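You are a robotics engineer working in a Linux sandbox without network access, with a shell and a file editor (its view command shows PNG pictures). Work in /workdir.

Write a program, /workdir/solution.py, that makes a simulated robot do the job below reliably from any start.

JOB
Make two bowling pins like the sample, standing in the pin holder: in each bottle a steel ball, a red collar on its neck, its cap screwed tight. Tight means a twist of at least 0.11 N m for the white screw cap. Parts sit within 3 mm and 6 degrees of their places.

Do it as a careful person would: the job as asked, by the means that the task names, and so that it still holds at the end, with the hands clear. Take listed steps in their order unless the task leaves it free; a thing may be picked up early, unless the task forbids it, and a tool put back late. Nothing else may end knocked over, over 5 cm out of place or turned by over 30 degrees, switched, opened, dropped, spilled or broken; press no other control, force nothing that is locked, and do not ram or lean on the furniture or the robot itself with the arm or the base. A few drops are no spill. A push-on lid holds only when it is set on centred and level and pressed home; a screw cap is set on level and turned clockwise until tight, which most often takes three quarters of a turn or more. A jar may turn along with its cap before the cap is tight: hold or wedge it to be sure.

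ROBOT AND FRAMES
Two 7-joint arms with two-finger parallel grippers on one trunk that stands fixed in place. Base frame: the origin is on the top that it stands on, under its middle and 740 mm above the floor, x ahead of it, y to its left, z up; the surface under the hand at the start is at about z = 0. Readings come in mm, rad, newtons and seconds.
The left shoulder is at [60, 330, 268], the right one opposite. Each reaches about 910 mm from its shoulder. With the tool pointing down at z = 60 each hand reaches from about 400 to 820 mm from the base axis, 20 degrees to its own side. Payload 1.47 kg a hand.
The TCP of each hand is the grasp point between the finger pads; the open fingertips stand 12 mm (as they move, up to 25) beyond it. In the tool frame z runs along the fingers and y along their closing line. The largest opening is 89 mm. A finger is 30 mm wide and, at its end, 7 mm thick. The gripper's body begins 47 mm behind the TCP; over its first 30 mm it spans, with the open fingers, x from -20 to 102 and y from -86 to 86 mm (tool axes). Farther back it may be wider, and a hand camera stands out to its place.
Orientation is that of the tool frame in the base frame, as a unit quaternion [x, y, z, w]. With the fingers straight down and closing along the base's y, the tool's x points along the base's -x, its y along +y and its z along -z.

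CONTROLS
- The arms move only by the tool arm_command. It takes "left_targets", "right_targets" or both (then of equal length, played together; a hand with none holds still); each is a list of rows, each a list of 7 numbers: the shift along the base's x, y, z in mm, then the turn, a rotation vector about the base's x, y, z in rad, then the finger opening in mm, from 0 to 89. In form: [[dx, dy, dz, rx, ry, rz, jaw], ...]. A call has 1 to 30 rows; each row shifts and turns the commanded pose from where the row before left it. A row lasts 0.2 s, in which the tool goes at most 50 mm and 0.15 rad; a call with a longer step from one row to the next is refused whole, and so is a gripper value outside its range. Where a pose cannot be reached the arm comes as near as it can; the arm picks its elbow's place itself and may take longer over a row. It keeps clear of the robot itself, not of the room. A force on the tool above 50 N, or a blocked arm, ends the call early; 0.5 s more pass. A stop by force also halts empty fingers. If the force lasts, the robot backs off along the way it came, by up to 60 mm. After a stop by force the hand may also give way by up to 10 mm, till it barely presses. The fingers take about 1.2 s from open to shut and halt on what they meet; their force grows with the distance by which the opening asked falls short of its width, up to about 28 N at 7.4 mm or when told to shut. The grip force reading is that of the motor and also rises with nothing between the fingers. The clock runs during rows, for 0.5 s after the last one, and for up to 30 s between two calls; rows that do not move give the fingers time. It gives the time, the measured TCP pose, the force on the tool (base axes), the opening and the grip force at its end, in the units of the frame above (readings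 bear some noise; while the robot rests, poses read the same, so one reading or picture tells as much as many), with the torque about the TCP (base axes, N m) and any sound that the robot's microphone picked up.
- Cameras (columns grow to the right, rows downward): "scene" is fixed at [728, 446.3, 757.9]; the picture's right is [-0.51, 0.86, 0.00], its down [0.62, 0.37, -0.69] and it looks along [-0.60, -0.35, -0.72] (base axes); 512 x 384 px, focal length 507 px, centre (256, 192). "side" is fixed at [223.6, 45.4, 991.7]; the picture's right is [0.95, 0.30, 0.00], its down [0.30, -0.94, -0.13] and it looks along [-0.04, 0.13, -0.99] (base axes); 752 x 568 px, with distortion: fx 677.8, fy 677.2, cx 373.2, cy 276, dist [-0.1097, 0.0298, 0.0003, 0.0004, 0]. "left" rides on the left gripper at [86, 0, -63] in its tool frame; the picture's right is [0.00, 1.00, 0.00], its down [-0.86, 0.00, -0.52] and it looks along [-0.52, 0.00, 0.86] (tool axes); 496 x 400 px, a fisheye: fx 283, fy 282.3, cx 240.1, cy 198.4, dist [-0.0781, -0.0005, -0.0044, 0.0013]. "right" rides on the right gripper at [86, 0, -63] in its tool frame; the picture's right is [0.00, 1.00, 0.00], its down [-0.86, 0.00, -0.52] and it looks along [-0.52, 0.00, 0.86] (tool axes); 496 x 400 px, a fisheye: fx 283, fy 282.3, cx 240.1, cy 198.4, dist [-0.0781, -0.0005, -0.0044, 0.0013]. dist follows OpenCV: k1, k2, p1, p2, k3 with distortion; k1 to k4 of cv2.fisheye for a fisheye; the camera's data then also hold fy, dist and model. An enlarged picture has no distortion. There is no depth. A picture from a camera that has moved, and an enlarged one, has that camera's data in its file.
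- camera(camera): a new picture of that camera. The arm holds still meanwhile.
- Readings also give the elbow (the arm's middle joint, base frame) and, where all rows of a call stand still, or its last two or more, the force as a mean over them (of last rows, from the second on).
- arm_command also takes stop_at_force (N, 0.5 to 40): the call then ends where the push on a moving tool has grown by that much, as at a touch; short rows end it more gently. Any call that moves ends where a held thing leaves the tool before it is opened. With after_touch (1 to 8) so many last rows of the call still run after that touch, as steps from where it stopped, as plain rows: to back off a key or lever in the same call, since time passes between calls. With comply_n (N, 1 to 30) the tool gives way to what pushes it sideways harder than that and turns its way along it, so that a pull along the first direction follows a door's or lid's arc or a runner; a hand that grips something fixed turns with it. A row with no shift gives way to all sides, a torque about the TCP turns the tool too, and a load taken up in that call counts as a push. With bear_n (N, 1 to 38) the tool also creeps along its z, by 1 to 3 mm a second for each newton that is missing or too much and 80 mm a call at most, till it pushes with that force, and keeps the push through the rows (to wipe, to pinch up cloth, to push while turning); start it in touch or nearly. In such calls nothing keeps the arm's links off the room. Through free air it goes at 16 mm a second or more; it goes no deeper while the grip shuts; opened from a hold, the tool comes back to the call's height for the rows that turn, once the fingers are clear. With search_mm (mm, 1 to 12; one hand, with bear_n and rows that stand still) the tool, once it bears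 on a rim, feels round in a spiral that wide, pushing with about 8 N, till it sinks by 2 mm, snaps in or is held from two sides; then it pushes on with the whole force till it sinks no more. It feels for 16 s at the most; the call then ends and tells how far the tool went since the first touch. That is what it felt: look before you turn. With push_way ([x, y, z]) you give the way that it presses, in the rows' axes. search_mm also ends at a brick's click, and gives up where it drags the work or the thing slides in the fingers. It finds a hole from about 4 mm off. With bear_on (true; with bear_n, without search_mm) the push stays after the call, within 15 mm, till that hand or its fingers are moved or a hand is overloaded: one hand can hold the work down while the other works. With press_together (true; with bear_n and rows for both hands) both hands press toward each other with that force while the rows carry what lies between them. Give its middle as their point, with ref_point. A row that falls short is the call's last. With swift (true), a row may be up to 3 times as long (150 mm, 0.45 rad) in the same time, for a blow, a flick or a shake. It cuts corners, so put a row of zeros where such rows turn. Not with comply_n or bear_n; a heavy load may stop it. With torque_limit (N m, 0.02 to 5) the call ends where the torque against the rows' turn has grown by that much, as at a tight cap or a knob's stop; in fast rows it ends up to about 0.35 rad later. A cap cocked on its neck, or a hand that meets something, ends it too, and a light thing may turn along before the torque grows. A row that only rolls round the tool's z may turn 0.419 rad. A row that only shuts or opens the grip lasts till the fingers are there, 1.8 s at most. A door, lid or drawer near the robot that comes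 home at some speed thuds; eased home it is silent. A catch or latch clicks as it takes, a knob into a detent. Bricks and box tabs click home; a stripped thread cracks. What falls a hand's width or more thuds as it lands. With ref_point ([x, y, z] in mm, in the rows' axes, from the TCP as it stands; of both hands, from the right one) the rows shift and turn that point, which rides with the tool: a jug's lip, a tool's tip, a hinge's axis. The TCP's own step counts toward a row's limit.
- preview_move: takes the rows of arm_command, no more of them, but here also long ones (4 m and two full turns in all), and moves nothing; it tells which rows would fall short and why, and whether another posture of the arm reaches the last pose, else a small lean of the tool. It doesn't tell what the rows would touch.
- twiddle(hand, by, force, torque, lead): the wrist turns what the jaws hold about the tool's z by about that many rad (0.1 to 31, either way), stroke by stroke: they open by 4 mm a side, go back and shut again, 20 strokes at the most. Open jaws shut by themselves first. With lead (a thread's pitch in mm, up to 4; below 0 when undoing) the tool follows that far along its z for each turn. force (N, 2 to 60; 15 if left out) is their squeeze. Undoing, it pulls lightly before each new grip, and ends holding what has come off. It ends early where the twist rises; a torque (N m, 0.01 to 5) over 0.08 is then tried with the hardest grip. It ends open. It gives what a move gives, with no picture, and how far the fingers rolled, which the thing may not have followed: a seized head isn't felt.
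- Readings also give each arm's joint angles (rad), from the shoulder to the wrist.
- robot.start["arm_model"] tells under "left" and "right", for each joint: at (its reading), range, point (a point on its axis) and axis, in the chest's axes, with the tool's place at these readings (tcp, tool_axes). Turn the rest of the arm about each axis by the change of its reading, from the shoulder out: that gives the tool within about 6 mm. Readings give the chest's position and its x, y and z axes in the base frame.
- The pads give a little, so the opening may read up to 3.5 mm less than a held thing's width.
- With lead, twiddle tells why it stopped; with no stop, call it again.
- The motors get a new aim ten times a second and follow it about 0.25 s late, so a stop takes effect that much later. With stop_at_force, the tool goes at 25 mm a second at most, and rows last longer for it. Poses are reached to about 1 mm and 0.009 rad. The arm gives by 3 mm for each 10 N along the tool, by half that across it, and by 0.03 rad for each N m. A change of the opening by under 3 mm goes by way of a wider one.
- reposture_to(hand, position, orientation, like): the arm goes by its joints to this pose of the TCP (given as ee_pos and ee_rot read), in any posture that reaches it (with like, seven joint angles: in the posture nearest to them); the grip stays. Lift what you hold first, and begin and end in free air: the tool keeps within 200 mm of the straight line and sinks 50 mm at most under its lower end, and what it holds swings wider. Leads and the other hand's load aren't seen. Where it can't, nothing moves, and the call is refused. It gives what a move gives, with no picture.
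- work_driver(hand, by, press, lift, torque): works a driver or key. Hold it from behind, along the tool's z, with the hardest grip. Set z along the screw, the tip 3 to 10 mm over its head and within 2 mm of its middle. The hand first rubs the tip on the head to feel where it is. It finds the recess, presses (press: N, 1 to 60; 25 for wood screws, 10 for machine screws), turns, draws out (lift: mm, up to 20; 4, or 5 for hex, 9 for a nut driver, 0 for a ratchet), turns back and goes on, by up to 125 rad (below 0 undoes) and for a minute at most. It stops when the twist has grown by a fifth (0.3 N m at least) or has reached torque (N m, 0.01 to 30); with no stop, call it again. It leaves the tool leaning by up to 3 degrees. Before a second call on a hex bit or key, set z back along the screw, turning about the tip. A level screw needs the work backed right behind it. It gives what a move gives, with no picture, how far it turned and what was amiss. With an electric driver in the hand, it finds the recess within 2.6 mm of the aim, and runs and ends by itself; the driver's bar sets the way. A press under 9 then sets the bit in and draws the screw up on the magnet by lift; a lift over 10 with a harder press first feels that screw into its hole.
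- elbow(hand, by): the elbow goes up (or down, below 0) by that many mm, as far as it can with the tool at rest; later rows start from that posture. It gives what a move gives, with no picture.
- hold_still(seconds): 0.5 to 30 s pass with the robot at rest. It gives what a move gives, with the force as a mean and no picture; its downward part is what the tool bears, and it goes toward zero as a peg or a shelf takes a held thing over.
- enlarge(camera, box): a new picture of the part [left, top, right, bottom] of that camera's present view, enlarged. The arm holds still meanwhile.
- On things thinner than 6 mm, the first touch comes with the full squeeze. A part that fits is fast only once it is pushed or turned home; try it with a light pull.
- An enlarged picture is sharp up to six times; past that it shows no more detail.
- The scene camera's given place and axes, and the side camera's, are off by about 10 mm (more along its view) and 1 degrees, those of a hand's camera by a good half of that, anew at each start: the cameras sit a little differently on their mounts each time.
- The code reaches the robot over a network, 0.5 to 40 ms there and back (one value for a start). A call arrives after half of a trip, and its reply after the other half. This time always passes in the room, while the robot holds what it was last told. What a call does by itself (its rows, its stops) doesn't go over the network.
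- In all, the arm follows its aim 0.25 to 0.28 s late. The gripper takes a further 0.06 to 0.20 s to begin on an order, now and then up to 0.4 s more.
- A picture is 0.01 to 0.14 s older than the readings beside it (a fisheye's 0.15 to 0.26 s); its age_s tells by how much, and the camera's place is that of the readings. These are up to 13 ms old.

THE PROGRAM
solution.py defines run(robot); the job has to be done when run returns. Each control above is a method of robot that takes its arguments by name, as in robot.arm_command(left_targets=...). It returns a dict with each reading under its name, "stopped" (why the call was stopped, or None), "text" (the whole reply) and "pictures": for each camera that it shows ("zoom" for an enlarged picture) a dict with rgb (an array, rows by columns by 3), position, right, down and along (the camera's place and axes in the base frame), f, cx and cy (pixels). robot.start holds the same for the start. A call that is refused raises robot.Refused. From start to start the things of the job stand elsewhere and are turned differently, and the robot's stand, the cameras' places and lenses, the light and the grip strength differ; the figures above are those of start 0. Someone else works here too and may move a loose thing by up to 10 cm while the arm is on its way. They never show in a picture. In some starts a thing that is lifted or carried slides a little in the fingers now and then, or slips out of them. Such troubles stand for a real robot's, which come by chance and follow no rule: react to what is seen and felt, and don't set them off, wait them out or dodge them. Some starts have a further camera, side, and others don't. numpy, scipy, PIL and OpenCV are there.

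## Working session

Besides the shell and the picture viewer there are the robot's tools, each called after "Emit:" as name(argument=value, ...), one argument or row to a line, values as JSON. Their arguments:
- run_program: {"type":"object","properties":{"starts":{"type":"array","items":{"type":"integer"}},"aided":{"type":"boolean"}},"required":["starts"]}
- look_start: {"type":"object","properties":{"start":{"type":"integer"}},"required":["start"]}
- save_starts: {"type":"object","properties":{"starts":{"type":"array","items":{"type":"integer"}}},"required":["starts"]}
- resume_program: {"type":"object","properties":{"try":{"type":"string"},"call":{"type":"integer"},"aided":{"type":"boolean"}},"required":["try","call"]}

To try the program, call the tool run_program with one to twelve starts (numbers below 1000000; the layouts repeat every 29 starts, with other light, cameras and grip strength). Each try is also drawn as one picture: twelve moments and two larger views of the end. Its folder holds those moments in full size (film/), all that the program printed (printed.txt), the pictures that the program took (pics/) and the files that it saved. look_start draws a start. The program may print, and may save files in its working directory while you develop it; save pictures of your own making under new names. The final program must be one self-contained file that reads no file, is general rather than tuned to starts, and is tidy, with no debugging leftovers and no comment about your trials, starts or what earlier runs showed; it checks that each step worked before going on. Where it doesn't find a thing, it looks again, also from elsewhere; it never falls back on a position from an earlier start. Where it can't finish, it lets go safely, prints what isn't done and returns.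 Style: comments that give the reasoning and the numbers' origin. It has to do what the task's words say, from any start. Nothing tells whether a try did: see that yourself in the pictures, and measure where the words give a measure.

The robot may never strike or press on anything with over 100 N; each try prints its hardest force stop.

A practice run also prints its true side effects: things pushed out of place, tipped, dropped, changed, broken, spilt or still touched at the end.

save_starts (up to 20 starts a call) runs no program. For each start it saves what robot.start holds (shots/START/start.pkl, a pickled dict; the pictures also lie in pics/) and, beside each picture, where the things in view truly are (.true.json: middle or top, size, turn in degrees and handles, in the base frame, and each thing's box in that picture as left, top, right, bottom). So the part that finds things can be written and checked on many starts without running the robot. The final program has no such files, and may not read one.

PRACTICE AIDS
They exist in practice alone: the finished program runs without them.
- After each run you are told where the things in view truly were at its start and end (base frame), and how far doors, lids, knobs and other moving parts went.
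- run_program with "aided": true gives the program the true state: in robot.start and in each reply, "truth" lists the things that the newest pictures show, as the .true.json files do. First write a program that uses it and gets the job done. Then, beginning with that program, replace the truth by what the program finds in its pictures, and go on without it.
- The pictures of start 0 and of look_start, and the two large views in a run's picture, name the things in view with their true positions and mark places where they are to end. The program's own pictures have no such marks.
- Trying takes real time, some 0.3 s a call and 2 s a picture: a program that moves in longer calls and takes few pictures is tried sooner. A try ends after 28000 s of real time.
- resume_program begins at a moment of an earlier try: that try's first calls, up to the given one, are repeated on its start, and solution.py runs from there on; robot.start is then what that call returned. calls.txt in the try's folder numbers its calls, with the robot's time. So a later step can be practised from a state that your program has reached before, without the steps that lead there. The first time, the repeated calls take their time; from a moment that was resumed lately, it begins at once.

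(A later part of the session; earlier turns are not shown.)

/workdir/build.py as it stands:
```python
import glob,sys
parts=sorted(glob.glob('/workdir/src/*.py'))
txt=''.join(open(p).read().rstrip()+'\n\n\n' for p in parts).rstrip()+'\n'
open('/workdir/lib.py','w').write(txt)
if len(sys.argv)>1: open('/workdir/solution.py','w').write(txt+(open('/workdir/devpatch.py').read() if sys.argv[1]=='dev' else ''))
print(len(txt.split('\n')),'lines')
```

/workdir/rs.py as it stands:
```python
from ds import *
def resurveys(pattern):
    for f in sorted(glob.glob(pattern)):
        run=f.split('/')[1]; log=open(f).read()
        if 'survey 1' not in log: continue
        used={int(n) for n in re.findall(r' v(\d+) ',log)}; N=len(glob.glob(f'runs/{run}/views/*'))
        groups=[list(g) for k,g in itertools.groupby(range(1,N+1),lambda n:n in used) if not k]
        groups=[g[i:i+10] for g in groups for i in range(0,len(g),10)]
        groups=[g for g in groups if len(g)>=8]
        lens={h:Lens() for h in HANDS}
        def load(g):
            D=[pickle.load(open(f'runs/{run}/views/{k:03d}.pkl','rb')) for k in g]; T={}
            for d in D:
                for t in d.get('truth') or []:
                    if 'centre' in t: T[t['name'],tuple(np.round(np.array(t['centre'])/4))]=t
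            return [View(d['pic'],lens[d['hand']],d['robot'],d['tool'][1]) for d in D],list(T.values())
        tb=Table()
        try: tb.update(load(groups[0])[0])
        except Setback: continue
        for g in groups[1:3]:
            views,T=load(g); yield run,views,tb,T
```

```bash
cd /workdir && cat > t98.py <<'E'
import glob,re,sys,collections
C=collections.Counter()
for f in sorted(glob.glob('runs/0[6-8]*/log.txt')):
    L=[l for l in open(f) if re.search(r'#\d+\s+(arm|rep) ',l)]
    for i,l in enumerate(L):
        if "13 {'bear_n': 6.0}" in l:
            k=[j for j in range(-2,4) if i+j<len(L) and 'thud' in L[i+j]]
            C[(f[5:7],tuple(k))]+=1
            if k!=[0]: 
                print(f,k)
                for j in range(-2,2): print('    ',L[i+j][:150].rstrip())
print(C)
E
python3 t98.py | tail -70; grep -n "fit locate<aim v19" runs/084_start145014/log.txt | sort -k8 | cut -c1-170 | head -5
```

```text
      131  122 #85       arm l 2  [272.5, 166.4, 155.7] F [-0.3, 0.4, -0.5] Tz 0.0 0.0 w 16.1 q7 -2.471
      133  124 #86       arm l 8 {'bear_n': 4.0} [273.4, 166.4, 149.1] F [-0.14, -0.17, 1.98] Tz -0.01 0.0 w 16.1 q7 -2.473
      136  127 #87       arm l 13 {'bear_n': 6.0} [273.9, 165.9, 148.4] F [-0.46, 0.14, 5.51] Tz -0.01 0.01 w 20.3 q7 -2.471
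      137  129 #88       arm l 5  [272.3, 167.3, 151.3] F [-0.2, -0.3, -0.3] Tz 0.03 0.01 w 19.9 q7 -2.471
runs/082_start116017/log.txt []
      138  128 #83       arm r 2  [224.0, 120.7, 157.0] F [0.1, 0.8, -0.7] Tz 0.01 -0.01 w 15.9 q7 -2.445
      139  131 #84       arm r 8 {'bear_n': 4.0} [224.7, 121.5, 149.2] F [0.02, -0.25, 1.54] Tz -0.04 -0.01 w 15.9 q7 -2.443
      142  134 #85       arm r 13 {'bear_n': 6.0} [224.3, 122.6, 148.8] F [-0.04, -0.75, 5.58] Tz 0.04 0.01 w 19.2 q7 -2.44
      143  136 #86       arm r 5  [223.7, 120.3, 151.5] F [0.1, -0.4, -0.1] Tz 0.01 0.05 w 19.2 q7 -2.443
runs/083_start116018/log.txt []
      135  135 #89       arm l 2  [273.1, 118.9, 155.2] F [0.8, 0.1, 0.2] Tz 0.0 -0.02 w 16.1 q7 -1.838
      136  137 #90       arm l 8 {'bear_n': 4.0} [273.6, 118.3, 149.1] F [-0.24, 0.31, 2.28] Tz 0.01 0.0 w 16.1 q7 -1.838
      138  141 #91       arm l 13 {'bear_n': 6.0} [274.3, 116.8, 148.5] F [-0.42, 0.35, 5.62] Tz 0.01 -0.04 w 20.2 q7 -1.834
      139  142 #92       arm l 5  [272.5, 118.6, 151.1] F [0.1, 0.2, 0.6] Tz -0.01 -0.03 w 20.0 q7 -1.834
runs/083_start116019/log.txt []
      141  133 #85       arm r 2  [217.9, 167.7, 156.3] F [-0.8, -0.7, 0.0] Tz 0.01 0.04 w 16.0 q7 1.271
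      142  135 #86       arm r 8 {'bear_n': 4.0} [218.4, 167.9, 149.1] F [-0.04, -0.22, 2.09] Tz -0.03 0.0 w 16.0 q7 1.272
      145  138 #87       arm r 13 {'bear_n': 6.0} [218.3, 168.7, 148.7] F [-0.01, -0.16, 5.53] Tz 0.0 0.0 w 19.3 q7 1.274
      146  140 #88       arm r 5  [218.3, 168.3, 150.9] F [0.9, 0.1, 0.9] Tz 0.02 -0.01 w 19.3 q7 1.274
runs/083_start116023/log.txt []
      132  125 #85       arm r 2  [270.2, 117.9, 156.4] F [-0.1, 0.5, -0.3] Tz 0.03 -0.01 w 16.2 q7 2.19
      134  127 #86       arm r 8 {'bear_n': 4.0} [270.2, 119.2, 149.2] F [-0.24, -0.2, 1.74] Tz 0.0 0.01 w 16.2 q7 2.192
      137  130 #87       arm r 13 {'bear_n': 6.0} [270.5, 119.7, 148.8] F [-0.23, -0.44, 5.31] Tz -0.03 0.05 w 20.0 q7 2.192
      138  132 #88       arm r 5  [269.5, 118.1, 151.2] F [0.1, 0.8, 0.7] Tz -0.01 -0.04 w 20.0 q7 2.192
runs/083_start116024/log.txt []
      172  168 #117       arm r 2  [220.7, 152.6, 156.6] F [-0.3, 0.4, 0.7] Tz -0.05 0.01 w 15.9 q7 -1.869
      173  170 #118       arm r 8 {'bear_n': 4.0} [220.9, 153.3, 149.1] F [-0.09, -0.3, 1.65] Tz 0.02 -0.01 w 15.9 q7 -1.868
      176  174 #119       arm r 13 {'bear_n': 6.0} [220.9, 154.0, 148.8] F [-0.06, -0.25, 5.3] Tz -0.02 -0.02 w 19.3 q7 -1.866
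      177  175 #120       arm r 5  [220.2, 151.6, 150.1] F [0.0, -0.4, -0.7] Tz -0.05 0.02 w 19.3 q7 -1.866
runs/083_start116027/log.txt [1]
      142  138 #86       arm r 2  [261.4, 218.1, 155.4] F [0.0, -0.5, 0.7] Tz 0.04 0.01 w 15.6 q7 -1.906
      143  140 #87       arm r 8 {'bear_n': 4.0} [261.2, 219.0, 149.0] F [-0.27, -0.42, 2.36] Tz 0.0 -0.01 w 15.6 q7 -1.904
      145  144 #88       arm r 13 {'bear_n': 6.0} [261.2, 219.5, 148.9] F [0.0, -0.28, 5.49] Tz 0.02 -0.01 w 19.2 q7 -1.908
      147  145 #89       arm r 5  [260.5, 217.3, 151.2] F [0.2, 1.1, 0.2] Tz 0.01 0.02 w 19.2 q7 -1.906  ['heard: thud']
runs/084_start145003/log.txt []
      117  121 #86       arm l 2  [220.0, 66.2, 156.8] F [-0.6, 0.1, -0.9] Tz -0.01 0.04 w 16.0 q7 -1.597
      118  123 #87       arm l 8 {'bear_n': 4.0} [220.5, 65.9, 149.3] F [-0.04, 0.22, 1.97] Tz -0.01 0.02 w 16.0 q7 -1.599
      120  126 #88       arm l 13 {'bear_n': 6.0} [220.5, 65.4, 148.8] F [0.11, 0.3, 5.31] Tz -0.02 -0.03 w 19.3 q7 -1.597
      121  128 #89       arm l 5  [220.5, 67.2, 151.3] F [0.3, 0.1, 0.8] Tz -0.01 0.02 w 19.3 q7 -1.6
runs/084_start145003/log.txt []
      140  160 #112       arm r 2  [220.3, 154.0, 155.9] F [0.0, 0.2, -0.3] Tz 0.01 0.02 w 16.1 q7 2.3
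      141  163 #113       arm r 8 {'bear_n': 4.0} [220.3, 155.1, 149.2] F [-0.13, -0.34, 1.99] Tz 0.03 0.05 w 16.1 q7 2.304
      143  166 #114       arm r 13 {'bear_n': 6.0} [220.4, 155.1, 148.8] F [0.17, -0.57, 5.64] Tz -0.02 0.01 w 19.2 q7 2.302
      144  168 #115       arm r 5  [218.8, 154.2, 151.2] F [-0.5, -0.9, 0.9] Tz 0.01 0.02 w 19.2 q7 2.304
runs/084_start145006/log.txt []
      122  133 #90       arm r 2  [218.2, 63.9, 159.4] F [-0.3, 0.1, 0.4] Tz -0.01 -0.01 w 15.6 q7 0.12
      124  135 #91       arm r 8 {'bear_n': 4.0} [218.8, 65.1, 151.8] F [-0.17, -0.05, 1.62] Tz -0.02 -0.02 w 15.6 q7 0.12
      126  138 #92       arm r 13 {'bear_n': 6.0} [218.5, 65.3, 151.1] F [-0.21, -0.26, 5.81] Tz -0.01 0.0 w 19.3 q7 0.119
      126  140 #93       arm r 5  [218.3, 63.9, 153.8] F [0.9, -0.1, -0.1] Tz 0.01 -0.01 w 19.3 q7 0.119
runs/084_start145006/log.txt []
      143  167 #115       arm r 2  [220.4, 152.7, 156.3] F [0.0, -0.7, -0.7] Tz -0.02 -0.01 w 16.2 q7 0.737
      144  169 #116       arm r 8 {'bear_n': 4.0} [220.8, 153.8, 149.3] F [-0.07, -0.38, 2.16] Tz 0.05 -0.02 w 16.2 q7 0.738
      146  173 #117       arm r 13 {'bear_n': 6.0} [220.3, 154.4, 148.9] F [-0.48, -0.52, 5.63] Tz -0.02 0.04 w 19.9 q7 0.74
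      147  174 #118       arm r 5  [220.6, 153.0, 151.2] F [-0.2, 0.1, -0.5] Tz 0.0 0.02 w 19.9 q7 0.738
runs/084_start145009/log.txt []
      114  141 #89       arm r 2  [223.0, 116.8, 154.5] F [0.0, 0.1, 0.5] Tz 0.01 -0.05 w 16.2 q7 -1.389
      116  143 #90       arm r 8 {'bear_n': 4.0} [223.1, 117.1, 149.3] F [0.02, -0.22, 2.17] Tz 0.0 -0.02 w 16.2 q7 -1.389
      119  147 #91       arm r 13 {'bear_n': 6.0} [223.1, 117.9, 148.5] F [0.0, -0.6, 5.54] Tz -0.01 -0.01 w 20.3 q7 -1.389
      120  148 #92       arm r 5  [222.7, 116.4, 152.3] F [-0.1, 0.0, 0.0] Tz -0.01 -0.01 w 20.0 q7 -1.389
runs/084_start145011/log.txt [1]
      118  139 #90       arm r 2  [218.6, 224.0, 158.5] F [-0.1, 0.4, 0.4] Tz 0.05 0.0 w 15.5 q7 2.105
      119  141 #91       arm r 8 {'bear_n': 4.0} [218.6, 224.9, 151.9] F [0.08, 0.11, 1.93] Tz -0.03 -0.02 w 15.5 q7 2.101
      121  145 #92       arm r 13 {'bear_n': 6.0} [219.1, 225.1, 151.5] F [0.17, -0.05, 5.08] Tz 0.0 0.02 w 18.8 q7 2.103
      122  146 #93       arm r 5  [217.9, 224.9, 152.8] F [-0.1, 0.2, 0.0] Tz 0.02 0.0 w 18.8 q7 2.108  ['heard: thud']
runs/084_start145014/log.txt [1]
      123  134 #89       arm l 2  [272.8, 219.6, 160.6] F [-0.7, -0.6, -0.8] Tz -0.01 0.0 w 15.8 q7 -2.559
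      124  136 #90       arm l 8 {'bear_n': 4.0} [274.4, 219.1, 152.7] F [0.01, 0.0, 1.92] Tz 0.01 -0.01 w 15.8 q7 -2.574
      126  140 #91       arm l 13 {'bear_n': 6.0} [274.7, 218.7, 152.4] F [0.22, -0.29, 5.61] Tz 0.01 0.01 w 19.5 q7 -2.573
      127  141 #92       arm l 5  [272.3, 219.1, 156.6] F [-0.5, 0.1, 0.4] Tz 0.0 0.03 w 19.5 q7 -2.567  ['heard: thud']
Counter({('07', (0,)): 60, ('08', (0,)): 55, ('06', (0,)): 35, ('08', ()): 14, ('07', ()): 9, ('06', ()): 7, ('08', (1,)): 3, ('06', (2,)): 2, ('07', (1,)): 2})
223: 121  130 #86    fit locate<aim v19 bottle 0.94/181 [270.2 219.9  68. ] moved [-0.4  3.9  0. ] tilt 0.0 ('true', [270.0, 218.0, 68.0], 0)
```

```bash
cd /workdir && sed -n 1,140p src/f_plan.py
```

```text
# ---------------------------------------------------------------- grips

APPROACH = 85.0  # how far back along the fingers a part is looked at before it is taken
LIFT = 14.0  # how far it is raised straight up before the hand draws back again
# The fingertips' height above a part's underside. Low parts need all of the pads that they can get.
TIP_CLEARANCE = {'cap': 4.0, 'collar': 1.0, 'ball': 1.0}
RELEASE = 14.0  # how much wider than a part the fingers open to let go
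HOOKED = ('collar', 'cap')  # the parts that go over the neck
BOTTLE_GRIP = 6.0  # above its middle: still on the straight wall, and well over the holder


@dataclass
class Grip:
    """A way to hold a part: the tool's pose in the part's frame, and the opening to come in with."""
    pos: np.ndarray
    axes: np.ndarray
    lean: float
    opening: float
    cost: float

    def on(self, part):
        return part.world(self.pos), part.axes @ self.axes

    def holding(self, kind):
        return Part(kind, -self.pos @ self.axes, self.axes.T)


def grip_point(kind, lean, lift=0.0):
    """Where the part's middle lies in the tool frame. Low parts are taken with the fingertips
    just off the table, or `lift` higher; the more the tool leans, the nearer to their low corner."""
    up, sine, side = tool_down(0, lean)[2], abs(np.sin(lean)), np.sign(lean)
    if kind == 'bottle':
        return np.array([0, 0, 12 + lift]) - BOTTLE_GRIP * up
    tip, height = fingertip(2 * RADIUS[kind]), HALF_HEIGHT[kind] - TIP_CLEARANCE[kind] - lift
    if kind == 'ball':  # it shoots out unless its middle is well on the pads: equally far from both edges
        inset = height / (np.cos(lean) + sine)
        return np.array([side * (FINGER_HALF_WIDTH - inset), 0, tip - inset])
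    inset = min(FINGER_HALF_WIDTH, 2.5 / max(sine, 1e-3))
    return np.array([side * (FINGER_HALF_WIDTH - inset), 0, tip]) + (height - inset * sine) * up


def grips(rig, hand, part, step):
    """For each turn (in steps of so many degrees) and lean of the tool, the best way to set
    the fingers round a part. Cheapest first."""
    width, ways = 2 * RADIUS[part.kind], []
    # To clear a neighbour, the fingers may be set higher (mm: cost) or to one side of the part's middle.
    lifts = {'bottle': {0: 0, 4: 1}, 'ball': {0: 0, 1.5: 1.5, 3: 5, 4: 8},
             'collar': {0: 0, 1: 0.7, 3: 2, 5: 3.5}, 'cap': {0: 0, 2: 1, 4: 2}}[part.kind]
    asides = {'bottle': [0], 'ball': [0, -5, 5, -9, 9]}.get(part.kind, [0, -6, 6])
    for lean in np.radians([0, -15, -30, -45, 15, 30] + ([-60, -75] if part.tilt > 0.8 else [])):
        for yaw in np.radians(np.arange(0, 360, step)):
            axes = tool_down(yaw, lean)
            world = part.axes @ axes
            # A leaning tool has less of the pads on the part, and sees less if its camera dips.
            cost = 2.5 * abs(world[2, 1]) + (1 + world[2, 2]) * 4 + abs(lean) * (2 if lean > 0 else 0.8)
            if world[2, 2] < -0.68 and abs(world[2, 1]) < 0.4:
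                ways += [(len(ways), axes, aside * rot_z(yaw)[:, 0] - axes @ grip_point(part.kind, lean, lift), lean,
                          cost + lifts[lift] + abs(aside) / 8) for lift in lifts for aside in ([0] if lean else asides)]
    family, axes, pos, lean, cost = map(np.array, zip(*ways))
    poses = part.world(pos), part.axes @ axes
    # Shutting fingers may nudge a loose neighbour aside, but must not scrape on anything fixed.
    shuts = rig.space(hand, width, without=rig.table.loose).tool_gaps(*poses) > 0.3
    found = {}
    for opening, extra in ((width + 20, 0.0), (width + 10, 0.7)):
        space = rig.space(hand, opening, without=[part])
        clear = sum(space.tool_gaps(*poses, wider) > 0.3 for wider in (0, 2, 5, 9))
        for i in np.flatnonzero(shuts & (clear > 0)):
            grip = Grip(pos[i], axes[i], lean[i], opening, cost[i] + extra + (3.0, 1.4, 0.5, 0.0)[clear[i] - 1])
            found[family[i]] = min(found.get(family[i], grip), grip, key=lambda g: g.cost)
    return sorted(found.values(), key=lambda g: g.cost)


@dataclass
class Taking:
    """A part, the hand and grip for it, the posture to come from, and the plan for setting it down."""
    part: Part
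    hand: str
    grip: Grip
    posture: np.ndarray
    onward: tuple


def plan_taking(rig, part, step, onward, failed):
    """The cheapest way to take a part. `onward(hand, held)` plans how to set it down again from
    that grip, and gives the cost first, or None. Grips like the `failed` tool poses cost more."""
    options = [(hand, grip) for hand in HANDS if flat_gap(part.pos, SHOULDER[hand]) < 830
               for grip in grips(rig, hand, part, step)]
    for _, grip in options:
        pos, axes = grip.on(part)
        grip.cost += 3 * sum(flat_gap(pos, old[0]) < 30 and abs(axes - old[1]).max() < 0.5 for old in failed)
    best, later, feasible = (np.inf, None), {}, 0
    for hand, grip in sorted(options, key=lambda option: option[1].cost):
        if grip.cost + 1.0 > best[0] or feasible > 24:
            break
        pos, axes = grip.on(part)
        if later.get((hand, grip.lean), 0) is None:
            continue
        way = [pos - APPROACH * axes[:, 2], pos - APPROACH / 2 * axes[:, 2], pos, pos + LIFT * UP]
        space = rig.space(hand, grip.opening, without=[part])
        found = best_posture(space, [(at, axes) for at in way], rig.joints(hand))
        if found:
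            if (hand, grip.lean) not in later:
                later[hand, grip.lean] = onward(hand, grip.holding(part.kind))
            if then := later[hand, grip.lean]:
                feasible += 1
                taking = Taking(part, hand, grip, found[1][0], then)
                best = min(best, (grip.cost + found[0] + then[0], taking), key=lambda pair: pair[0])
    return best[1]


def plan_drawing(rig, part):
    """Where the open fingers have no room round a flat part, as by an arm's foot, the shut ones may
    still reach its top if they lie over sideways, and draw it toward more room. Gives the hand,
    its posture to come from, the tool's pose on the part and the shift; or None."""
    spaces = {hand: rig.space(hand, 0, without=[part]) for hand in HANDS}
    blocks, shifts, found = spaces['right'].blocks, circle(50, 0, count=16), []
    higher = blocks[blocks[:, 7] > part.pos[2] - HALF_HEIGHT[part.kind] + 3]
    free = np.min([block_distance(part.pos * [1, 1, 0] + share * shifts, higher) for share in (0.5, 1)], 0)
    room = np.minimum(np.minimum(free, sphere_distance(part.pos + shifts + 30 * UP, spaces['right'].spheres)), FAR)
    room[part.pos[0] + shifts[:, 0] > rig.table.slabs[0].solids()[0][:, 0].max()] = 0  # past the board the table ends
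    best_shifts = [i for i in np.argsort(-room)[:6] if room[i] > RADIUS[part.kind]]
    short = {'collar': 12, 'cap': 4}[part.kind]  # the tips can bear this far short of the middle without tipping it
    for yaw, roll in itertools.product(np.radians(np.arange(0, 360, 15)), (-0.8, -0.65, -0.4, 0.4, 0.65, 0.8)):
        axes = tool_down(yaw) @ Rotation.from_euler('X', roll).as_matrix()
        top = part.world(HALF_HEIGHT[part.kind] * UP) - short * unit(axes[:, 2] * [1, 1, 0])
        pos = top - axes @ [0, -7 * np.sign(axes[2, 1]), fingertip(0)]
        for (hand, space), i in itertools.product(spaces.items(), best_shifts):
            way = np.array([withdrawn(pos, axes), pos + 4 * UP, pos, pos + shifts[i], withdrawn(pos + shifts[i], axes)])
            best = space.tool_gaps(way, axes).min() > 0 and best_posture(space, [(at, axes) for at in way])
            found += [(best[0] - room[i] / 5, hand, best[1][0], (pos, axes), shifts[i])] if best else []
    return min(found, key=lambda way: way[0])[1:] if found else None


def upright(held, yaw):
    """Tool axes that stand a held part upright, with the camera facing along yaw. A slant across
    the pads is within the error of measurement up to 0.1 rad; beyond that the part is wedged so."""
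    along, across = np.arctan2(-held.axis[0], -held.axis[2]), np.arcsin(held.axis[1]) * (abs(held.axis[1]) > 0.1)
    return tool_down(yaw) @ Rotation.from_euler('XY', [-across, -along]).as_matrix()
```

```bash
cd /workdir && python3 build.py x && cat > /tmp/tidy.py <<'E'
import ast,re,collections
src=open('/workdir/solution.py').read(); T=ast.parse(src)
print(len(src.splitlines()),'lines; long:',[i+1 for i,l in enumerate(src.splitlines()) if len(l)>120])
words=collections.Counter(re.findall(r'[A-Za-z_]\w*',re.sub(r'""".*?"""|#[^\n]*','',src,flags=re.S)))
names=set()
for n in ast.walk(T):
    if isinstance(n,(ast.FunctionDef,ast.ClassDef)): names.add(n.name)
    if isinstance(n,ast.Name) and isinstance(n.ctx,ast.Store): names.add(n.id)
    if isinstance(n,ast.Attribute) and isinstance(n.ctx,ast.Store): names.add(n.attr)
    if isinstance(n,ast.alias): names.add(n.asname or n.name)
print('once only:',[n for n in names if words[n]<2])
for f in ast.walk(T):
    if isinstance(f,ast.FunctionDef):
        st={n.id for n in ast.walk(f) if isinstance(n,ast.Name) and isinstance(n.ctx,ast.Store)}|{a.arg for a in f.args.args}
        ld={n.id for n in ast.walk(f) if isinstance(n,ast.Name) and isinstance(n.ctx,ast.Load)}
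        if st-ld-{'_','self'}: print('unused in',f.name,st-ld-{'_','self'})
print([ (i+1,l.strip()[:100]) for i,l in enumerate(src.splitlines()) if re.search(r'truth|open\(|pickle|imwrite|debug|TODO|trial|\bruns?\b|start \d|print\(',l)])
E
python3 /tmp/tidy.py
```

```text
1954 lines
1953 lines; long: []
once only: ['run']
[(1454, 'runs, count = ndimage.label((space.gaps(turning) >= ROW_ROOM + [0, 6, 5]).all(1))'), (1455, 'stroke = np.flatnonzero(runs == 1 + np.argmax(np.bincount(runs)[1:])) if count else []'), (1942, "print('Setback:', setback)"), (1945, 'def run(robot):'), (1951, "print('Not done for one pin:', ', '.join(left))"), (1953, "print('Both pins are made.')")]
```

Emit:
run_program(
  starts=[145013,145015,145016,145017,145018,145019,145020,145022,145023,145024,145025,145027],
)

```text
start 145013: the program ran to its end; ended at 572 s after 351 calls; force stops 0; side effects: none; picture: runs/085_start145013/film.png
truly, at the start (base frame, mm): empty white bottle middle [125.0, 244.0, 56.0], turned -2.0 degrees; steel ball middle [180.0, 396.0, 14.0], turned -6.0 degrees; red collar middle [325.0, 261.0, 11.0], turned -86.0 degrees; empty white bottle middle [405.0, 236.0, 56.0], turned -67.0 degrees; steel ball middle [265.0, 391.0, 14.0], turned 143.0 degrees; red collar middle [300.0, 492.0, 5.0], turned 9.0 degrees; white screw cap middle [307.0, -15.0, 16.0], turned 66.0 degrees; white screw cap middle [108.0, 56.0, 10.0], turned -124.0 degrees; folded t-shirt middle [39.0, 600.0, 31.0], turned 91.0 degrees; folded t-shirt middle [40.0, 608.0, 10.0], turned 89.0 degrees; pin work board middle [260.0, 210.0, 73.0], turned 90.0 degrees; red t-shirt middle [298.0, 630.0, 22.0]; green long-sleeved shirt middle [269.0, -201.0, 26.0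]; pin holder middle [220.0, 210.0, 15.0], turned 90.0 degrees
truly, at the end (base frame, mm): empty white bottle middle [234.0, 320.0, 68.0], turned 69.0 degrees; steel ball middle [234.0, 320.0, 24.0], turned 32.0 degrees; red collar middle [237.0, 233.0, 101.0], turned -60.0 degrees; empty white bottle middle [237.0, 233.0, 68.0], turned -45.0 degrees; steel ball middle [237.0, 233.0, 24.0], turned 128.0 degrees; red collar middle [234.0, 319.0, 101.0], turned 20.0 degrees; white screw cap middle [237.0, 233.0, 118.0], turned -38.0 degrees; white screw cap middle [234.0, 320.0, 118.0], turned 51.0 degrees; red t-shirt middle [298.0, 630.0, 22.0]; green long-sleeved shirt middle [269.0, -201.0, 26.0]
Setback: the bottle is no longer where it was seen
Both pins are made.

start 145015: the program ran to its end; ended at 517 s after 327 calls; force stops 0; side effects: none; picture: runs/085_start145015/film.png
truly, at the start (base frame, mm): empty white bottle middle [106.0, 67.0, 56.0], turned 92.0 degrees; steel ball middle [389.0, 32.0, 8.0], turned 152.0 degrees; red collar middle [30.0, 232.0, 5.0], turned 56.0 degrees; empty white bottle middle [103.0, 137.0, 56.0], turned -86.0 degrees; steel ball middle [299.0, 120.0, 14.0], turned -171.0 degrees; red collar middle [234.0, 285.0, 11.0], turned 110.0 degrees; white screw cap middle [350.0, 119.0, 16.0], turned -129.0 degrees; white screw cap middle [320.0, -84.0, 16.0], turned -123.0 degrees; red t-shirt middle [298.0, 530.0, 22.0]; pin work board middle [260.0, 110.0, 73.0], turned 90.0 degrees; pin holder middle [220.0, 110.0, 15.0], turned 90.0 degrees
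truly, at the end (base frame, mm): empty white bottle middle [220.0, 68.0, 68.0], turned 118.0 degrees; steel ball middle [220.0, 68.0, 24.0], turned 153.0 degrees; red collar middle [220.0, 68.0, 101.0], turned -4.0 degrees; empty white bottle middle [220.0, 154.0, 68.0], turned -81.0 degrees; steel ball middle [220.0, 154.0, 24.0], turned -170.0 degrees; red collar middle [219.0, 154.0, 101.0], turned 110.0 degrees; white screw cap middle [220.0, 154.0, 118.0], turned 89.0 degrees; white screw cap middle [220.0, 68.0, 118.0], turned 95.0 degrees; red t-shirt middle [298.0, 530.0, 22.0]; green long-sleeved shirt middle [269.0, -301.0, 26.0]
Both pins are made.

start 145016: the program ran to its end; ended at 525 s after 332 calls; force stops 0; side effects: none; picture: runs/085_start145016/film.png
truly, at the start (base frame, mm): empty white bottle middle [404.0, 86.0, 62.0], turned 154.0 degrees; steel ball middle [408.0, 297.0, 14.0], turned -27.0 degrees; red collar middle [377.0, 206.0, 11.0], turned 5.0 degrees; empty white bottle middle [466.0, 263.0, 56.0], turned 118.0 degrees; steel ball middle [455.0, 149.0, 8.0], turned -122.0 degrees; red collar middle [204.0, 331.0, 10.0], turned -82.0 degrees; white screw cap middle [408.0, 382.0, 16.0], turned 48.0 degrees; white screw cap middle [303.0, 68.0, 16.0], turned -28.0 degrees; red t-shirt middle [348.0, 630.0, 22.0]; pin work board middle [310.0, 210.0, 73.0], turned 90.0 degrees; pin holder middle [270.0, 210.0, 15.0], turned 90.0 degrees; green long-sleeved shirt middle [319.0, -201.0, 26.0]; folded t-shirt middle [89.0, 600.0, 31.0], turned 91.0 degrees; folded t-shirt middle [89.0, 608.0, 10.0], turned 89.0 degrees
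truly, at the end (base frame, mm): empty white bottle middle [271.0, 168.0, 68.0], turned 178.0 degrees; steel ball middle [269.0, 254.0, 24.0], turned -94.0 degrees; red collar middle [271.0, 167.0, 101.0], turned -18.0 degrees; empty white bottle middle [269.0, 254.0, 68.0], turned 114.0 degrees; steel ball middle [271.0, 168.0, 24.0], turned -62.0 degrees; red collar middle [268.0, 254.0, 101.0], turned -78.0 degrees; white screw cap middle [269.0, 254.0, 118.0], turned 159.0 degrees; white screw cap middle [271.0, 168.0, 118.0], turned -166.0 degrees; red t-shirt middle [348.0, 630.0, 22.0]; green long-sleeved shirt middle [319.0, -201.0, 26.0]; folded t-shirt middle [89.0, 600.0, 31.0], turned 91.0 degrees; folded t-shirt middle [89.0, 608.0, 10.0], turned 89.0 degrees
Both pins are made.

start 145017: the program ran to its end; ended at 507 s after 319 calls; force stops 0; side effects: none; picture: runs/085_start145017/film.png
truly, at the start (base frame, mm): empty white bottle middle [324.0, 66.0, 62.0], turned 96.0 degrees; steel ball middle [266.0, -24.0, 14.0], turned 33.0 degrees; red collar middle [80.0, 196.0, 5.0], turned 126.0 degrees; empty white bottle middle [90.0, 14.0, 56.0], turned -37.0 degrees; steel ball middle [411.0, 69.0, 8.0], turned -140.0 degrees; red collar middle [208.0, 399.0, 11.0], turned 166.0 degrees; white screw cap middle [405.0, 117.0, 10.0], turned -138.0 degrees; white screw cap middle [344.0, 370.0, 16.0], turned 54.0 degrees; red t-shirt middle [298.0, 580.0, 22.0]; pin work board middle [260.0, 160.0, 73.0], turned 90.0 degrees; pin holder middle [220.0, 160.0, 15.0], turned 90.0 degrees; green long-sleeved shirt middle [269.0, -251.0, 26.0]
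truly, at the end (base frame, mm): empty white bottle middle [220.0, 204.0, 68.0], turned 126.0 degrees; steel ball middle [221.0, 117.0, 24.0], turned 45.0 degrees; red collar middle [221.0, 117.0, 101.0], turned 166.0 degrees; empty white bottle middle [221.0, 117.0, 68.0], turned -68.0 degrees; steel ball middle [220.0, 204.0, 24.0], turned -114.0 degrees; red collar middle [221.0, 204.0, 101.0], turned 157.0 degrees; white screw cap middle [221.0, 117.0, 118.0], turned 77.0 degrees; white screw cap middle [220.0, 204.0, 118.0], turned 167.0 degrees; red t-shirt middle [298.0, 580.0, 22.0]; green long-sleeved shirt middle [269.0, -251.0, 26.0]
Both pins are made.

start 145018: the program ran to its end; ended at 536 s after 338 calls; force stops 0; side effects: none; picture: runs/085_start145018/film.png
truly, at the start (base frame, mm): empty white bottle middle [354.0, -48.0, 62.0], turned -18.0 degrees; steel ball middle [408.0, 234.0, 14.0], turned 167.0 degrees; red collar middle [155.0, 265.0, 5.0], turned 79.0 degrees; empty white bottle middle [376.0, 337.0, 62.0], turned 131.0 degrees; steel ball middle [175.0, 78.0, 8.0], turned -137.0 degrees; red collar middle [465.0, 246.0, 5.0], turned 52.0 degrees; white screw cap middle [449.0, 102.0, 10.0], turned -90.0 degrees; white screw cap middle [220.0, 279.0, 16.0], turned 1.0 degrees; pin work board middle [310.0, 160.0, 73.0], turned 90.0 degrees; pin holder middle [270.0, 160.0, 15.0], turned 90.0 degrees; green long-sleeved shirt middle [319.0, -251.0, 26.0]; red t-shirt middle [348.0, 580.0, 22.0]
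truly, at the end (base frame, mm): empty white bottle middle [271.0, 118.0, 68.0], turned 28.0 degrees; steel ball middle [269.0, 205.0, 24.0], turned 164.0 degrees; red collar middle [270.0, 205.0, 101.0], turned 75.0 degrees; empty white bottle middle [269.0, 205.0, 68.0], turned 124.0 degrees; steel ball middle [271.0, 118.0, 24.0], turned -44.0 degrees; red collar middle [271.0, 118.0, 101.0], turned 15.0 degrees; white screw cap middle [271.0, 118.0, 118.0], turned 93.0 degrees; white screw cap middle [269.0, 205.0, 118.0], turned -173.0 degrees; red t-shirt middle [348.0, 580.0, 22.0]; green long-sleeved shirt middle [319.0, -251.0, 26.0]; folded t-shirt middle [89.0, 550.0, 31.0], turned 91.0 degrees; folded t-shirt middle [89.0, 558.0, 10.0], turned 89.0 degrees
Both pins are made.

start 145019: the program ran to its end; ended at 497 s after 314 calls; force stops 0; side effects: none; picture: runs/085_start145019/film.png
truly, at the start (base frame, mm): empty white bottle middle [341.0, 136.0, 62.0], turned 26.0 degrees; steel ball middle [132.0, 44.0, 8.0], turned 49.0 degrees; red collar middle [110.0, 234.0, 5.0], turned -30.0 degrees; empty white bottle middle [392.0, 253.0, 56.0], turned -177.0 degrees; steel ball middle [381.0, 73.0, 8.0], turned -82.0 degrees; red collar middle [372.0, 375.0, 9.0], turned 160.0 degrees; white screw cap middle [352.0, 309.0, 16.0], turned 164.0 degrees; white screw cap middle [286.0, 270.0, 16.0], turned -91.0 degrees; pin work board middle [260.0, 210.0, 73.0], turned 90.0 degrees; red t-shirt middle [298.0, 630.0, 22.0]; pin holder middle [220.0, 210.0, 15.0], turned 90.0 degrees; green long-sleeved shirt middle [269.0, -201.0, 26.0]
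truly, at the end (base frame, mm): empty white bottle middle [220.0, 169.0, 68.0], turned 23.0 degrees; steel ball middle [220.0, 169.0, 24.0], turned 54.0 degrees; red collar middle [221.0, 169.0, 101.0], turned -22.0 degrees; empty white bottle middle [222.0, 254.0, 68.0], turned -150.0 degrees; steel ball middle [222.0, 254.0, 24.0], turned -107.0 degrees; red collar middle [223.0, 254.0, 101.0], turned -157.0 degrees; white screw cap middle [222.0, 254.0, 118.0], turned 76.0 degrees; white screw cap middle [220.0, 169.0, 118.0], turned 113.0 degrees; red t-shirt middle [298.0, 630.0, 22.0]; green long-sleeved shirt middle [269.0, -201.0, 26.0]
Both pins are made.

start 145020: the program ran to its end; ended at 514 s after 329 calls; force stops 0; side effects: none; picture: runs/085_start145020/film.png
truly, at the start (base frame, mm): empty white bottle middle [428.0, 40.0, 19.0], turned -77.0 degrees; steel ball middle [84.0, 135.0, 8.0], turned -62.0 degrees; red collar middle [294.0, 336.0, 11.0], turned 37.0 degrees; empty white bottle middle [415.0, -88.0, 56.0], turned -164.0 degrees; steel ball middle [148.0, -6.0, 8.0], turned -75.0 degrees; red collar middle [57.0, 134.0, 5.0], turned 159.0 degrees; white screw cap middle [140.0, 187.0, 10.0], turned -33.0 degrees; white screw cap middle [402.0, 82.0, 10.0], turned -37.0 degrees; red t-shirt middle [298.0, 530.0, 22.0]; pin work board middle [260.0, 110.0, 73.0], turned 90.0 degrees; pin holder middle [220.0, 110.0, 15.0], turned 90.0 degrees
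truly, at the end (base frame, mm): empty white bottle middle [221.0, 155.0, 68.0], turned 39.0 degrees; steel ball middle [221.0, 155.0, 24.0], turned -82.0 degrees; red collar middle [220.0, 156.0, 101.0], turned 38.0 degrees; empty white bottle middle [219.0, 68.0, 68.0], turned -166.0 degrees; steel ball middle [219.0, 68.0, 24.0], turned -47.0 degrees; red collar middle [219.0, 68.0, 101.0], turned 158.0 degrees; white screw cap middle [221.0, 155.0, 118.0], turned 126.0 degrees; white screw cap middle [219.0, 68.0, 118.0], turned 150.0 degrees; red t-shirt middle [298.0, 530.0, 22.0]; green long-sleeved shirt middle [269.0, -301.0, 26.0]
Both pins are made.

start 145022: the program ran to its end; ended at 527 s after 335 calls; force stops 0; side effects: none; picture: runs/085_start145022/film.png
truly, at the start (base frame, mm): empty white bottle middle [386.0, 346.0, 62.0], turned -84.0 degrees; steel ball middle [171.0, 502.0, 8.0], turned -103.0 degrees; red collar middle [423.0, 478.0, 9.0], turned -69.0 degrees; empty white bottle middle [395.0, 72.0, 62.0], turned -1.0 degrees; steel ball middle [186.0, 434.0, 8.0], turned -55.0 degrees; red collar middle [270.0, 535.0, 5.0], turned -128.0 degrees; white screw cap middle [470.0, 278.0, 10.0], turned -157.0 degrees; white screw cap middle [464.0, 150.0, 10.0], turned -62.0 degrees; folded t-shirt middle [89.0, 650.0, 31.0], turned 91.0 degrees; folded t-shirt middle [90.0, 658.0, 10.0], turned 89.0 degrees; pin work board middle [310.0, 260.0, 73.0], turned 90.0 degrees; pin holder middle [270.0, 260.0, 15.0], turned 90.0 degrees; green long-sleeved shirt middle [319.0, -151.0, 26.0]; red t-shirt middle [348.0, 680.0, 22.0]
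truly, at the end (base frame, mm): empty white bottle middle [270.0, 304.0, 68.0], turned -112.0 degrees; steel ball middle [270.0, 304.0, 24.0], turned -86.0 degrees; red collar middle [271.0, 219.0, 101.0], turned 22.0 degrees; empty white bottle middle [271.0, 218.0, 68.0], turned 50.0 degrees; steel ball middle [271.0, 218.0, 24.0], turned -143.0 degrees; red collar middle [270.0, 304.0, 101.0], turned 171.0 degrees; white screw cap middle [270.0, 304.0, 118.0], turned -43.0 degrees; white screw cap middle [271.0, 218.0, 118.0], turned 177.0 degrees; red t-shirt middle [348.0, 680.0, 22.0]; green long-sleeved shirt middle [319.0, -151.0, 26.0]; folded t-shirt middle [89.0, 650.0, 31.0], turned 91.0 degrees; folded t-shirt middle [90.0, 658.0, 10.0], turned 89.0 degrees
Both pins are made.

start 145023: the program ran to its end; ended at 508 s after 324 calls; force stops 0; side effects: none; picture: runs/085_start145023/film.png
truly, at the start (base frame, mm): empty white bottle middle [382.0, -32.0, 62.0], turned 67.0 degrees; steel ball middle [370.0, 328.0, 14.0], turned -141.0 degrees; red collar middle [159.0, 136.0, 5.0], turned 41.0 degrees; empty white bottle middle [136.0, 232.0, 56.0], turned -105.0 degrees; steel ball middle [377.0, 164.0, 14.0], turned -9.0 degrees; red collar middle [464.0, 231.0, 5.0], turned -60.0 degrees; white screw cap middle [352.0, 415.0, 14.0], turned -115.0 degrees; white screw cap middle [464.0, 57.0, 10.0], turned 109.0 degrees; red t-shirt middle [348.0, 580.0, 22.0]; pin work board middle [310.0, 160.0, 73.0], turned 90.0 degrees; pin holder middle [270.0, 160.0, 15.0], turned 90.0 degrees; folded t-shirt middle [89.0, 550.0, 31.0], turned 91.0 degrees; green long-sleeved shirt middle [319.0, -251.0, 26.0]; folded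 t-shirt middle [90.0, 558.0, 10.0], turned 89.0 degrees
truly, at the end (base frame, mm): empty white bottle middle [273.0, 116.0, 68.0], turned 79.0 degrees; steel ball middle [273.0, 202.0, 24.0], turned 16.0 degrees; red collar middle [272.0, 117.0, 101.0], turned 38.0 degrees; empty white bottle middle [273.0, 202.0, 68.0], turned -91.0 degrees; steel ball middle [273.0, 116.0, 24.0], turned 149.0 degrees; red collar middle [273.0, 202.0, 101.0], turned -28.0 degrees; white screw cap middle [273.0, 202.0, 118.0], turned 164.0 degrees; white screw cap middle [273.0, 116.0, 118.0], turned -63.0 degrees; red t-shirt middle [348.0, 580.0, 22.0]; green long-sleeved shirt middle [319.0, -251.0, 26.0]; folded t-shirt middle [89.0, 550.0, 31.0], turned 91.0 degrees; folded t-shirt middle [90.0, 558.0, 10.0], turned 89.0 degrees
Both pins are made.

start 145024: the program ran to its end; ended at 592 s after 374 calls; force stops 0; side effects: none; picture: runs/085_start145024/film.png
truly, at the start (base frame, mm): empty white bottle middle [402.0, 82.0, 56.0], turned 87.0 degrees; steel ball middle [383.0, 199.0, 8.0], turned -100.0 degrees; red collar middle [202.0, 313.0, 11.0], turned 125.0 degrees; empty white bottle middle [287.0, -117.0, 62.0], turned -44.0 degrees; steel ball middle [312.0, 236.0, 26.0], turned -56.0 degrees; red collar middle [359.0, 308.0, 11.0], turned 144.0 degrees; white screw cap middle [97.0, 207.0, 10.0], turned 149.0 degrees; white screw cap middle [148.0, 9.0, 13.0], turned 17.0 degrees; red t-shirt middle [298.0, 530.0, 22.0]; pin work board middle [260.0, 110.0, 73.0], turned 90.0 degrees; pin holder middle [220.0, 110.0, 15.0], turned 90.0 degrees
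truly, at the end (base frame, mm): empty white bottle middle [221.0, 153.0, 68.0], turned 65.0 degrees; steel ball middle [220.0, 67.0, 24.0], turned 76.0 degrees; red collar middle [222.0, 153.0, 101.0], turned 79.0 degrees; empty white bottle middle [220.0, 67.0, 68.0], turned -32.0 degrees; steel ball middle [221.0, 153.0, 24.0], turned -1.0 degrees; red collar middle [220.0, 68.0, 101.0], turned 144.0 degrees; white screw cap middle [221.0, 153.0, 118.0], turned -27.0 degrees; white screw cap middle [220.0, 67.0, 118.0], turned -87.0 degrees; red t-shirt middle [298.0, 530.0, 22.0]; green long-sleeved shirt middle [269.0, -301.0, 26.0]
Setback: the right hand did not get hold of the cap
Both pins are made.

start 145025: the program ran to its end; ended at 533 s after 329 calls; force stops 0; side effects: none; picture: runs/085_start145025/film.png
truly, at the start (base frame, mm): empty white bottle middle [399.0, -32.0, 56.0], turned -49.0 degrees; steel ball middle [377.0, 277.0, 8.0], turned -126.0 degrees; red collar middle [113.0, 230.0, 5.0], turned 71.0 degrees; empty white bottle middle [136.0, -44.0, 56.0], turned 14.0 degrees; steel ball middle [395.0, 76.0, 8.0], turned -104.0 degrees; red collar middle [344.0, 99.0, 11.0], turned -97.0 degrees; white screw cap middle [256.0, 278.0, 16.0], turned -14.0 degrees; white screw cap middle [149.0, 85.0, 13.0], turned 60.0 degrees; red t-shirt middle [298.0, 530.0, 22.0]; pin work board middle [260.0, 110.0, 73.0], turned 90.0 degrees; pin holder middle [220.0, 110.0, 15.0], turned 90.0 degrees
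truly, at the end (base frame, mm): empty white bottle middle [220.0, 153.0, 68.0], turned -39.0 degrees; steel ball middle [220.0, 153.0, 24.0], turned -154.0 degrees; red collar middle [108.0, 330.0, 5.0], turned 76.0 degrees; empty white bottle middle [219.0, 66.0, 68.0], turned 50.0 degrees; steel ball middle [219.0, 66.0, 24.0], turned -109.0 degrees; red collar middle [220.0, 67.0, 101.0], turned -66.0 degrees; white screw cap middle [256.0, 278.0, 16.0], turned -14.0 degrees; white screw cap middle [219.0, 67.0, 118.0], turned -161.0 degrees; red t-shirt middle [298.0, 530.0, 22.0]; green long-sleeved shirt middle [269.0, -301.0, 26.0]
Setback: the right hand did not get hold of the collar
Setback: no collar was found
Setback: no collar was found
Setback: no collar was found
Not done for one pin: put the collar in, put the cap in, tighten the cap

start 145027: the program ran to its end; ended at 676 s after 414 calls; force stops 0; side effects: none; picture: runs/085_start145027/film.png
truly, at the start (base frame, mm): empty white bottle middle [278.0, 125.0, 62.0], turned 102.0 degrees; steel ball middle [196.0, 228.0, 8.0], turned 166.0 degrees; red collar middle [452.0, 206.0, 5.0], turned -2.0 degrees; empty white bottle middle [355.0, 57.0, 62.0], turned -177.0 degrees; steel ball middle [335.0, 341.0, 14.0], turned -79.0 degrees; red collar middle [458.0, 328.0, 5.0], turned -35.0 degrees; white screw cap middle [420.0, 102.0, 13.0], turned -26.0 degrees; white screw cap middle [97.0, 429.0, 10.0], turned 94.0 degrees; green long-sleeved shirt middle [319.0, -151.0, 26.0]; pin work board middle [310.0, 260.0, 73.0], turned 90.0 degrees; pin holder middle [270.0, 260.0, 15.0], turned 90.0 degrees; red t-shirt middle [348.0, 680.0, 22.0]
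truly, at the end (base frame, mm): empty white bottle middle [270.0, 305.0, 68.0], turned 6.0 degrees; steel ball middle [272.0, 219.0, 24.0], turned -18.0 degrees; red collar middle [272.0, 219.0, 101.0], turned -2.0 degrees; empty white bottle middle [272.0, 219.0, 68.0], turned -167.0 degrees; steel ball middle [270.0, 305.0, 24.0], turned -111.0 degrees; red collar middle [271.0, 305.0, 101.0], turned -71.0 degrees; white screw cap middle [272.0, 219.0, 118.0], turned -169.0 degrees; white screw cap middle [270.0, 305.0, 118.0], turned -150.0 degrees; red t-shirt middle [348.0, 680.0, 22.0]; green long-sleeved shirt middle [319.0, -151.0, 26.0]; folded t-shirt middle [89.0, 650.0, 31.0], turned 91.0 degrees; folded t-shirt middle [89.0, 658.0, 10.0], turned 89.0 degrees
Setback: the bottle slipped out of the right hand
Setback: the right arm was stopped on its way: stopped (right hand): the held thing left the tool; the commanded pose is now the measured one
Setback: the right hand did not get hold of the collar
Both pins are made.
```

View /workdir/runs/085_start145013/film.png

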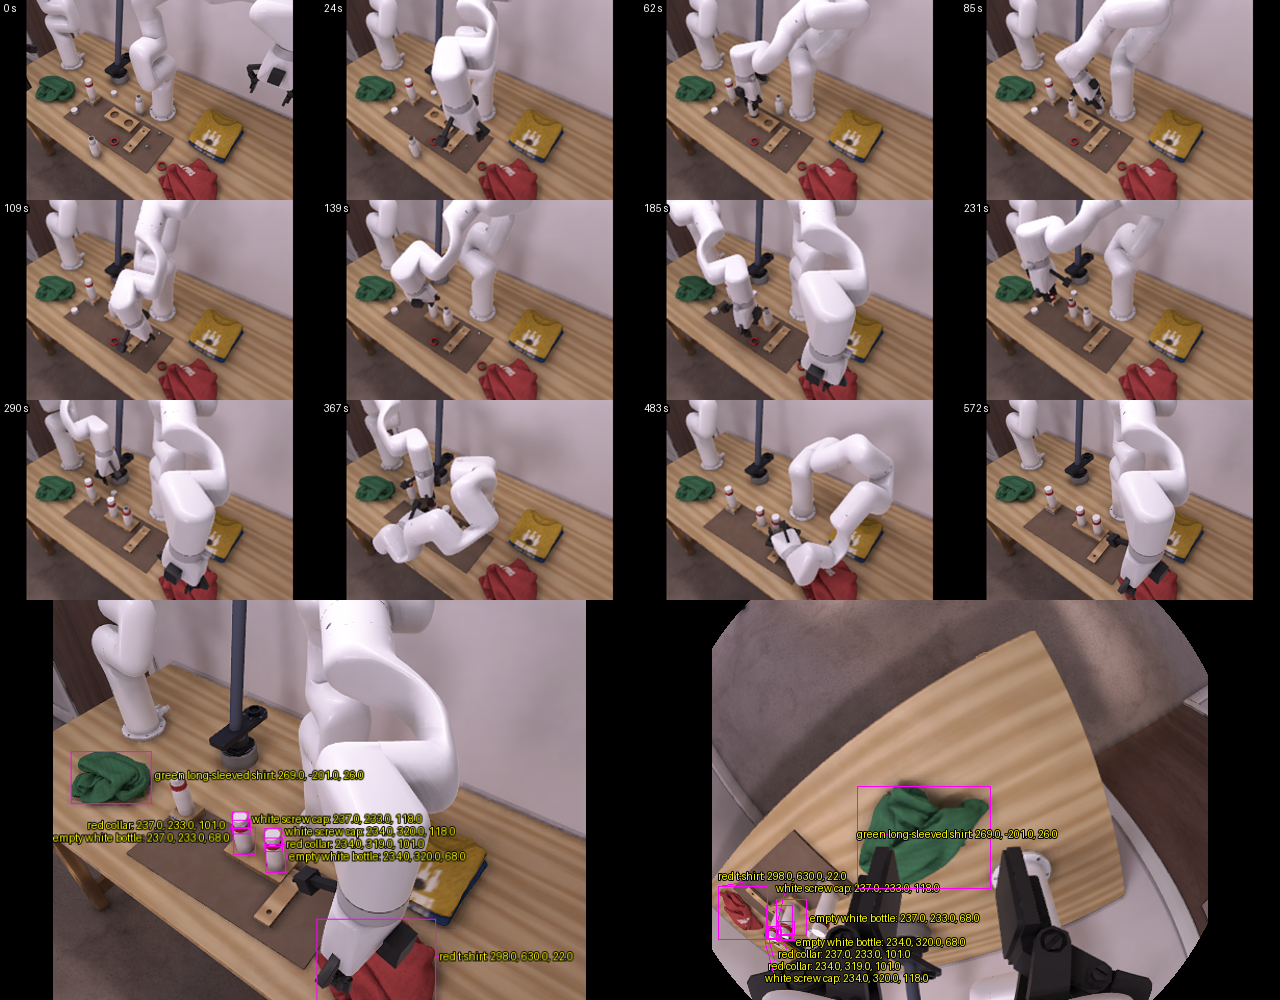

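```bash
cd /workdir && ls runs/085_start145025/pics | tail -60 | tr '\n' ' '; ls runs/085_start145025/film; cat t84.py; head -3 runs/085_start145013/calls.txt | cut -c1-200
```

```text
234_left.json 234_left.png 236_left.json 236_left.png 238_zoom.json 238_zoom.png 242_right.json 242_right.png 244_right.json 244_right.png 246_right.json 246_right.png 248_right.json 248_right.png 250_right.json 250_right.png 254_left.json 254_left.png 256_left.json 256_left.png 259_left.json 259_left.png 262_left.json 262_left.png 264_left.json 264_left.png 267_zoom.json 267_zoom.png 270_right.json 270_right.png 272_right.json 272_right.png 274_right.json 274_right.png 276_right.json 276_right.png 279_right.json 279_right.png 282_left.json 282_left.png 284_left.json 284_left.png 286_left.json 286_left.png 288_left.json 288_left.png 290_left.json 290_left.png 296_right.json 296_right.png 306_zoom.json 306_zoom.png 318_zoom.json 318_zoom.png 321_zoom.json 321_zoom.png 333_zoom.json 333_zoom.png 371_zoom.json 371_zoom.png 00_0s.png
01_25s.png
02_58s.png
03_82s.png
04_106s.png
05_133s.png
06_175s.png
07_216s.png
08_277s.png
09_352s.png
10_445s.png
11_533s.png
from rs import *; import mont
c=np.array(eval(sys.argv[2]),float); ims=[]
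for run,views,tb,T in resurveys(f'runs/{sys.argv[1]}/log.txt'):
    for v in views:
        u=v.project(c)
        if 0<u[0]<496 and 0<u[1]<400:
            im=cv2.resize(cv2.getRectSubPix(np.ascontiguousarray(v.rgb[...,::-1]),(100,100),tuple(map(float,u))),(200,200)); cv2.putText(im,str(v.hidden(c[None])[0]),(2,14),0,0.5,(0,255,0)); ims.append(im)
mont.mont(ims,'/workdir/v/m.png',7)
1 1.0 s reposture_to
2 3.9 s reposture_to
3 5.6 s reposture_to
```

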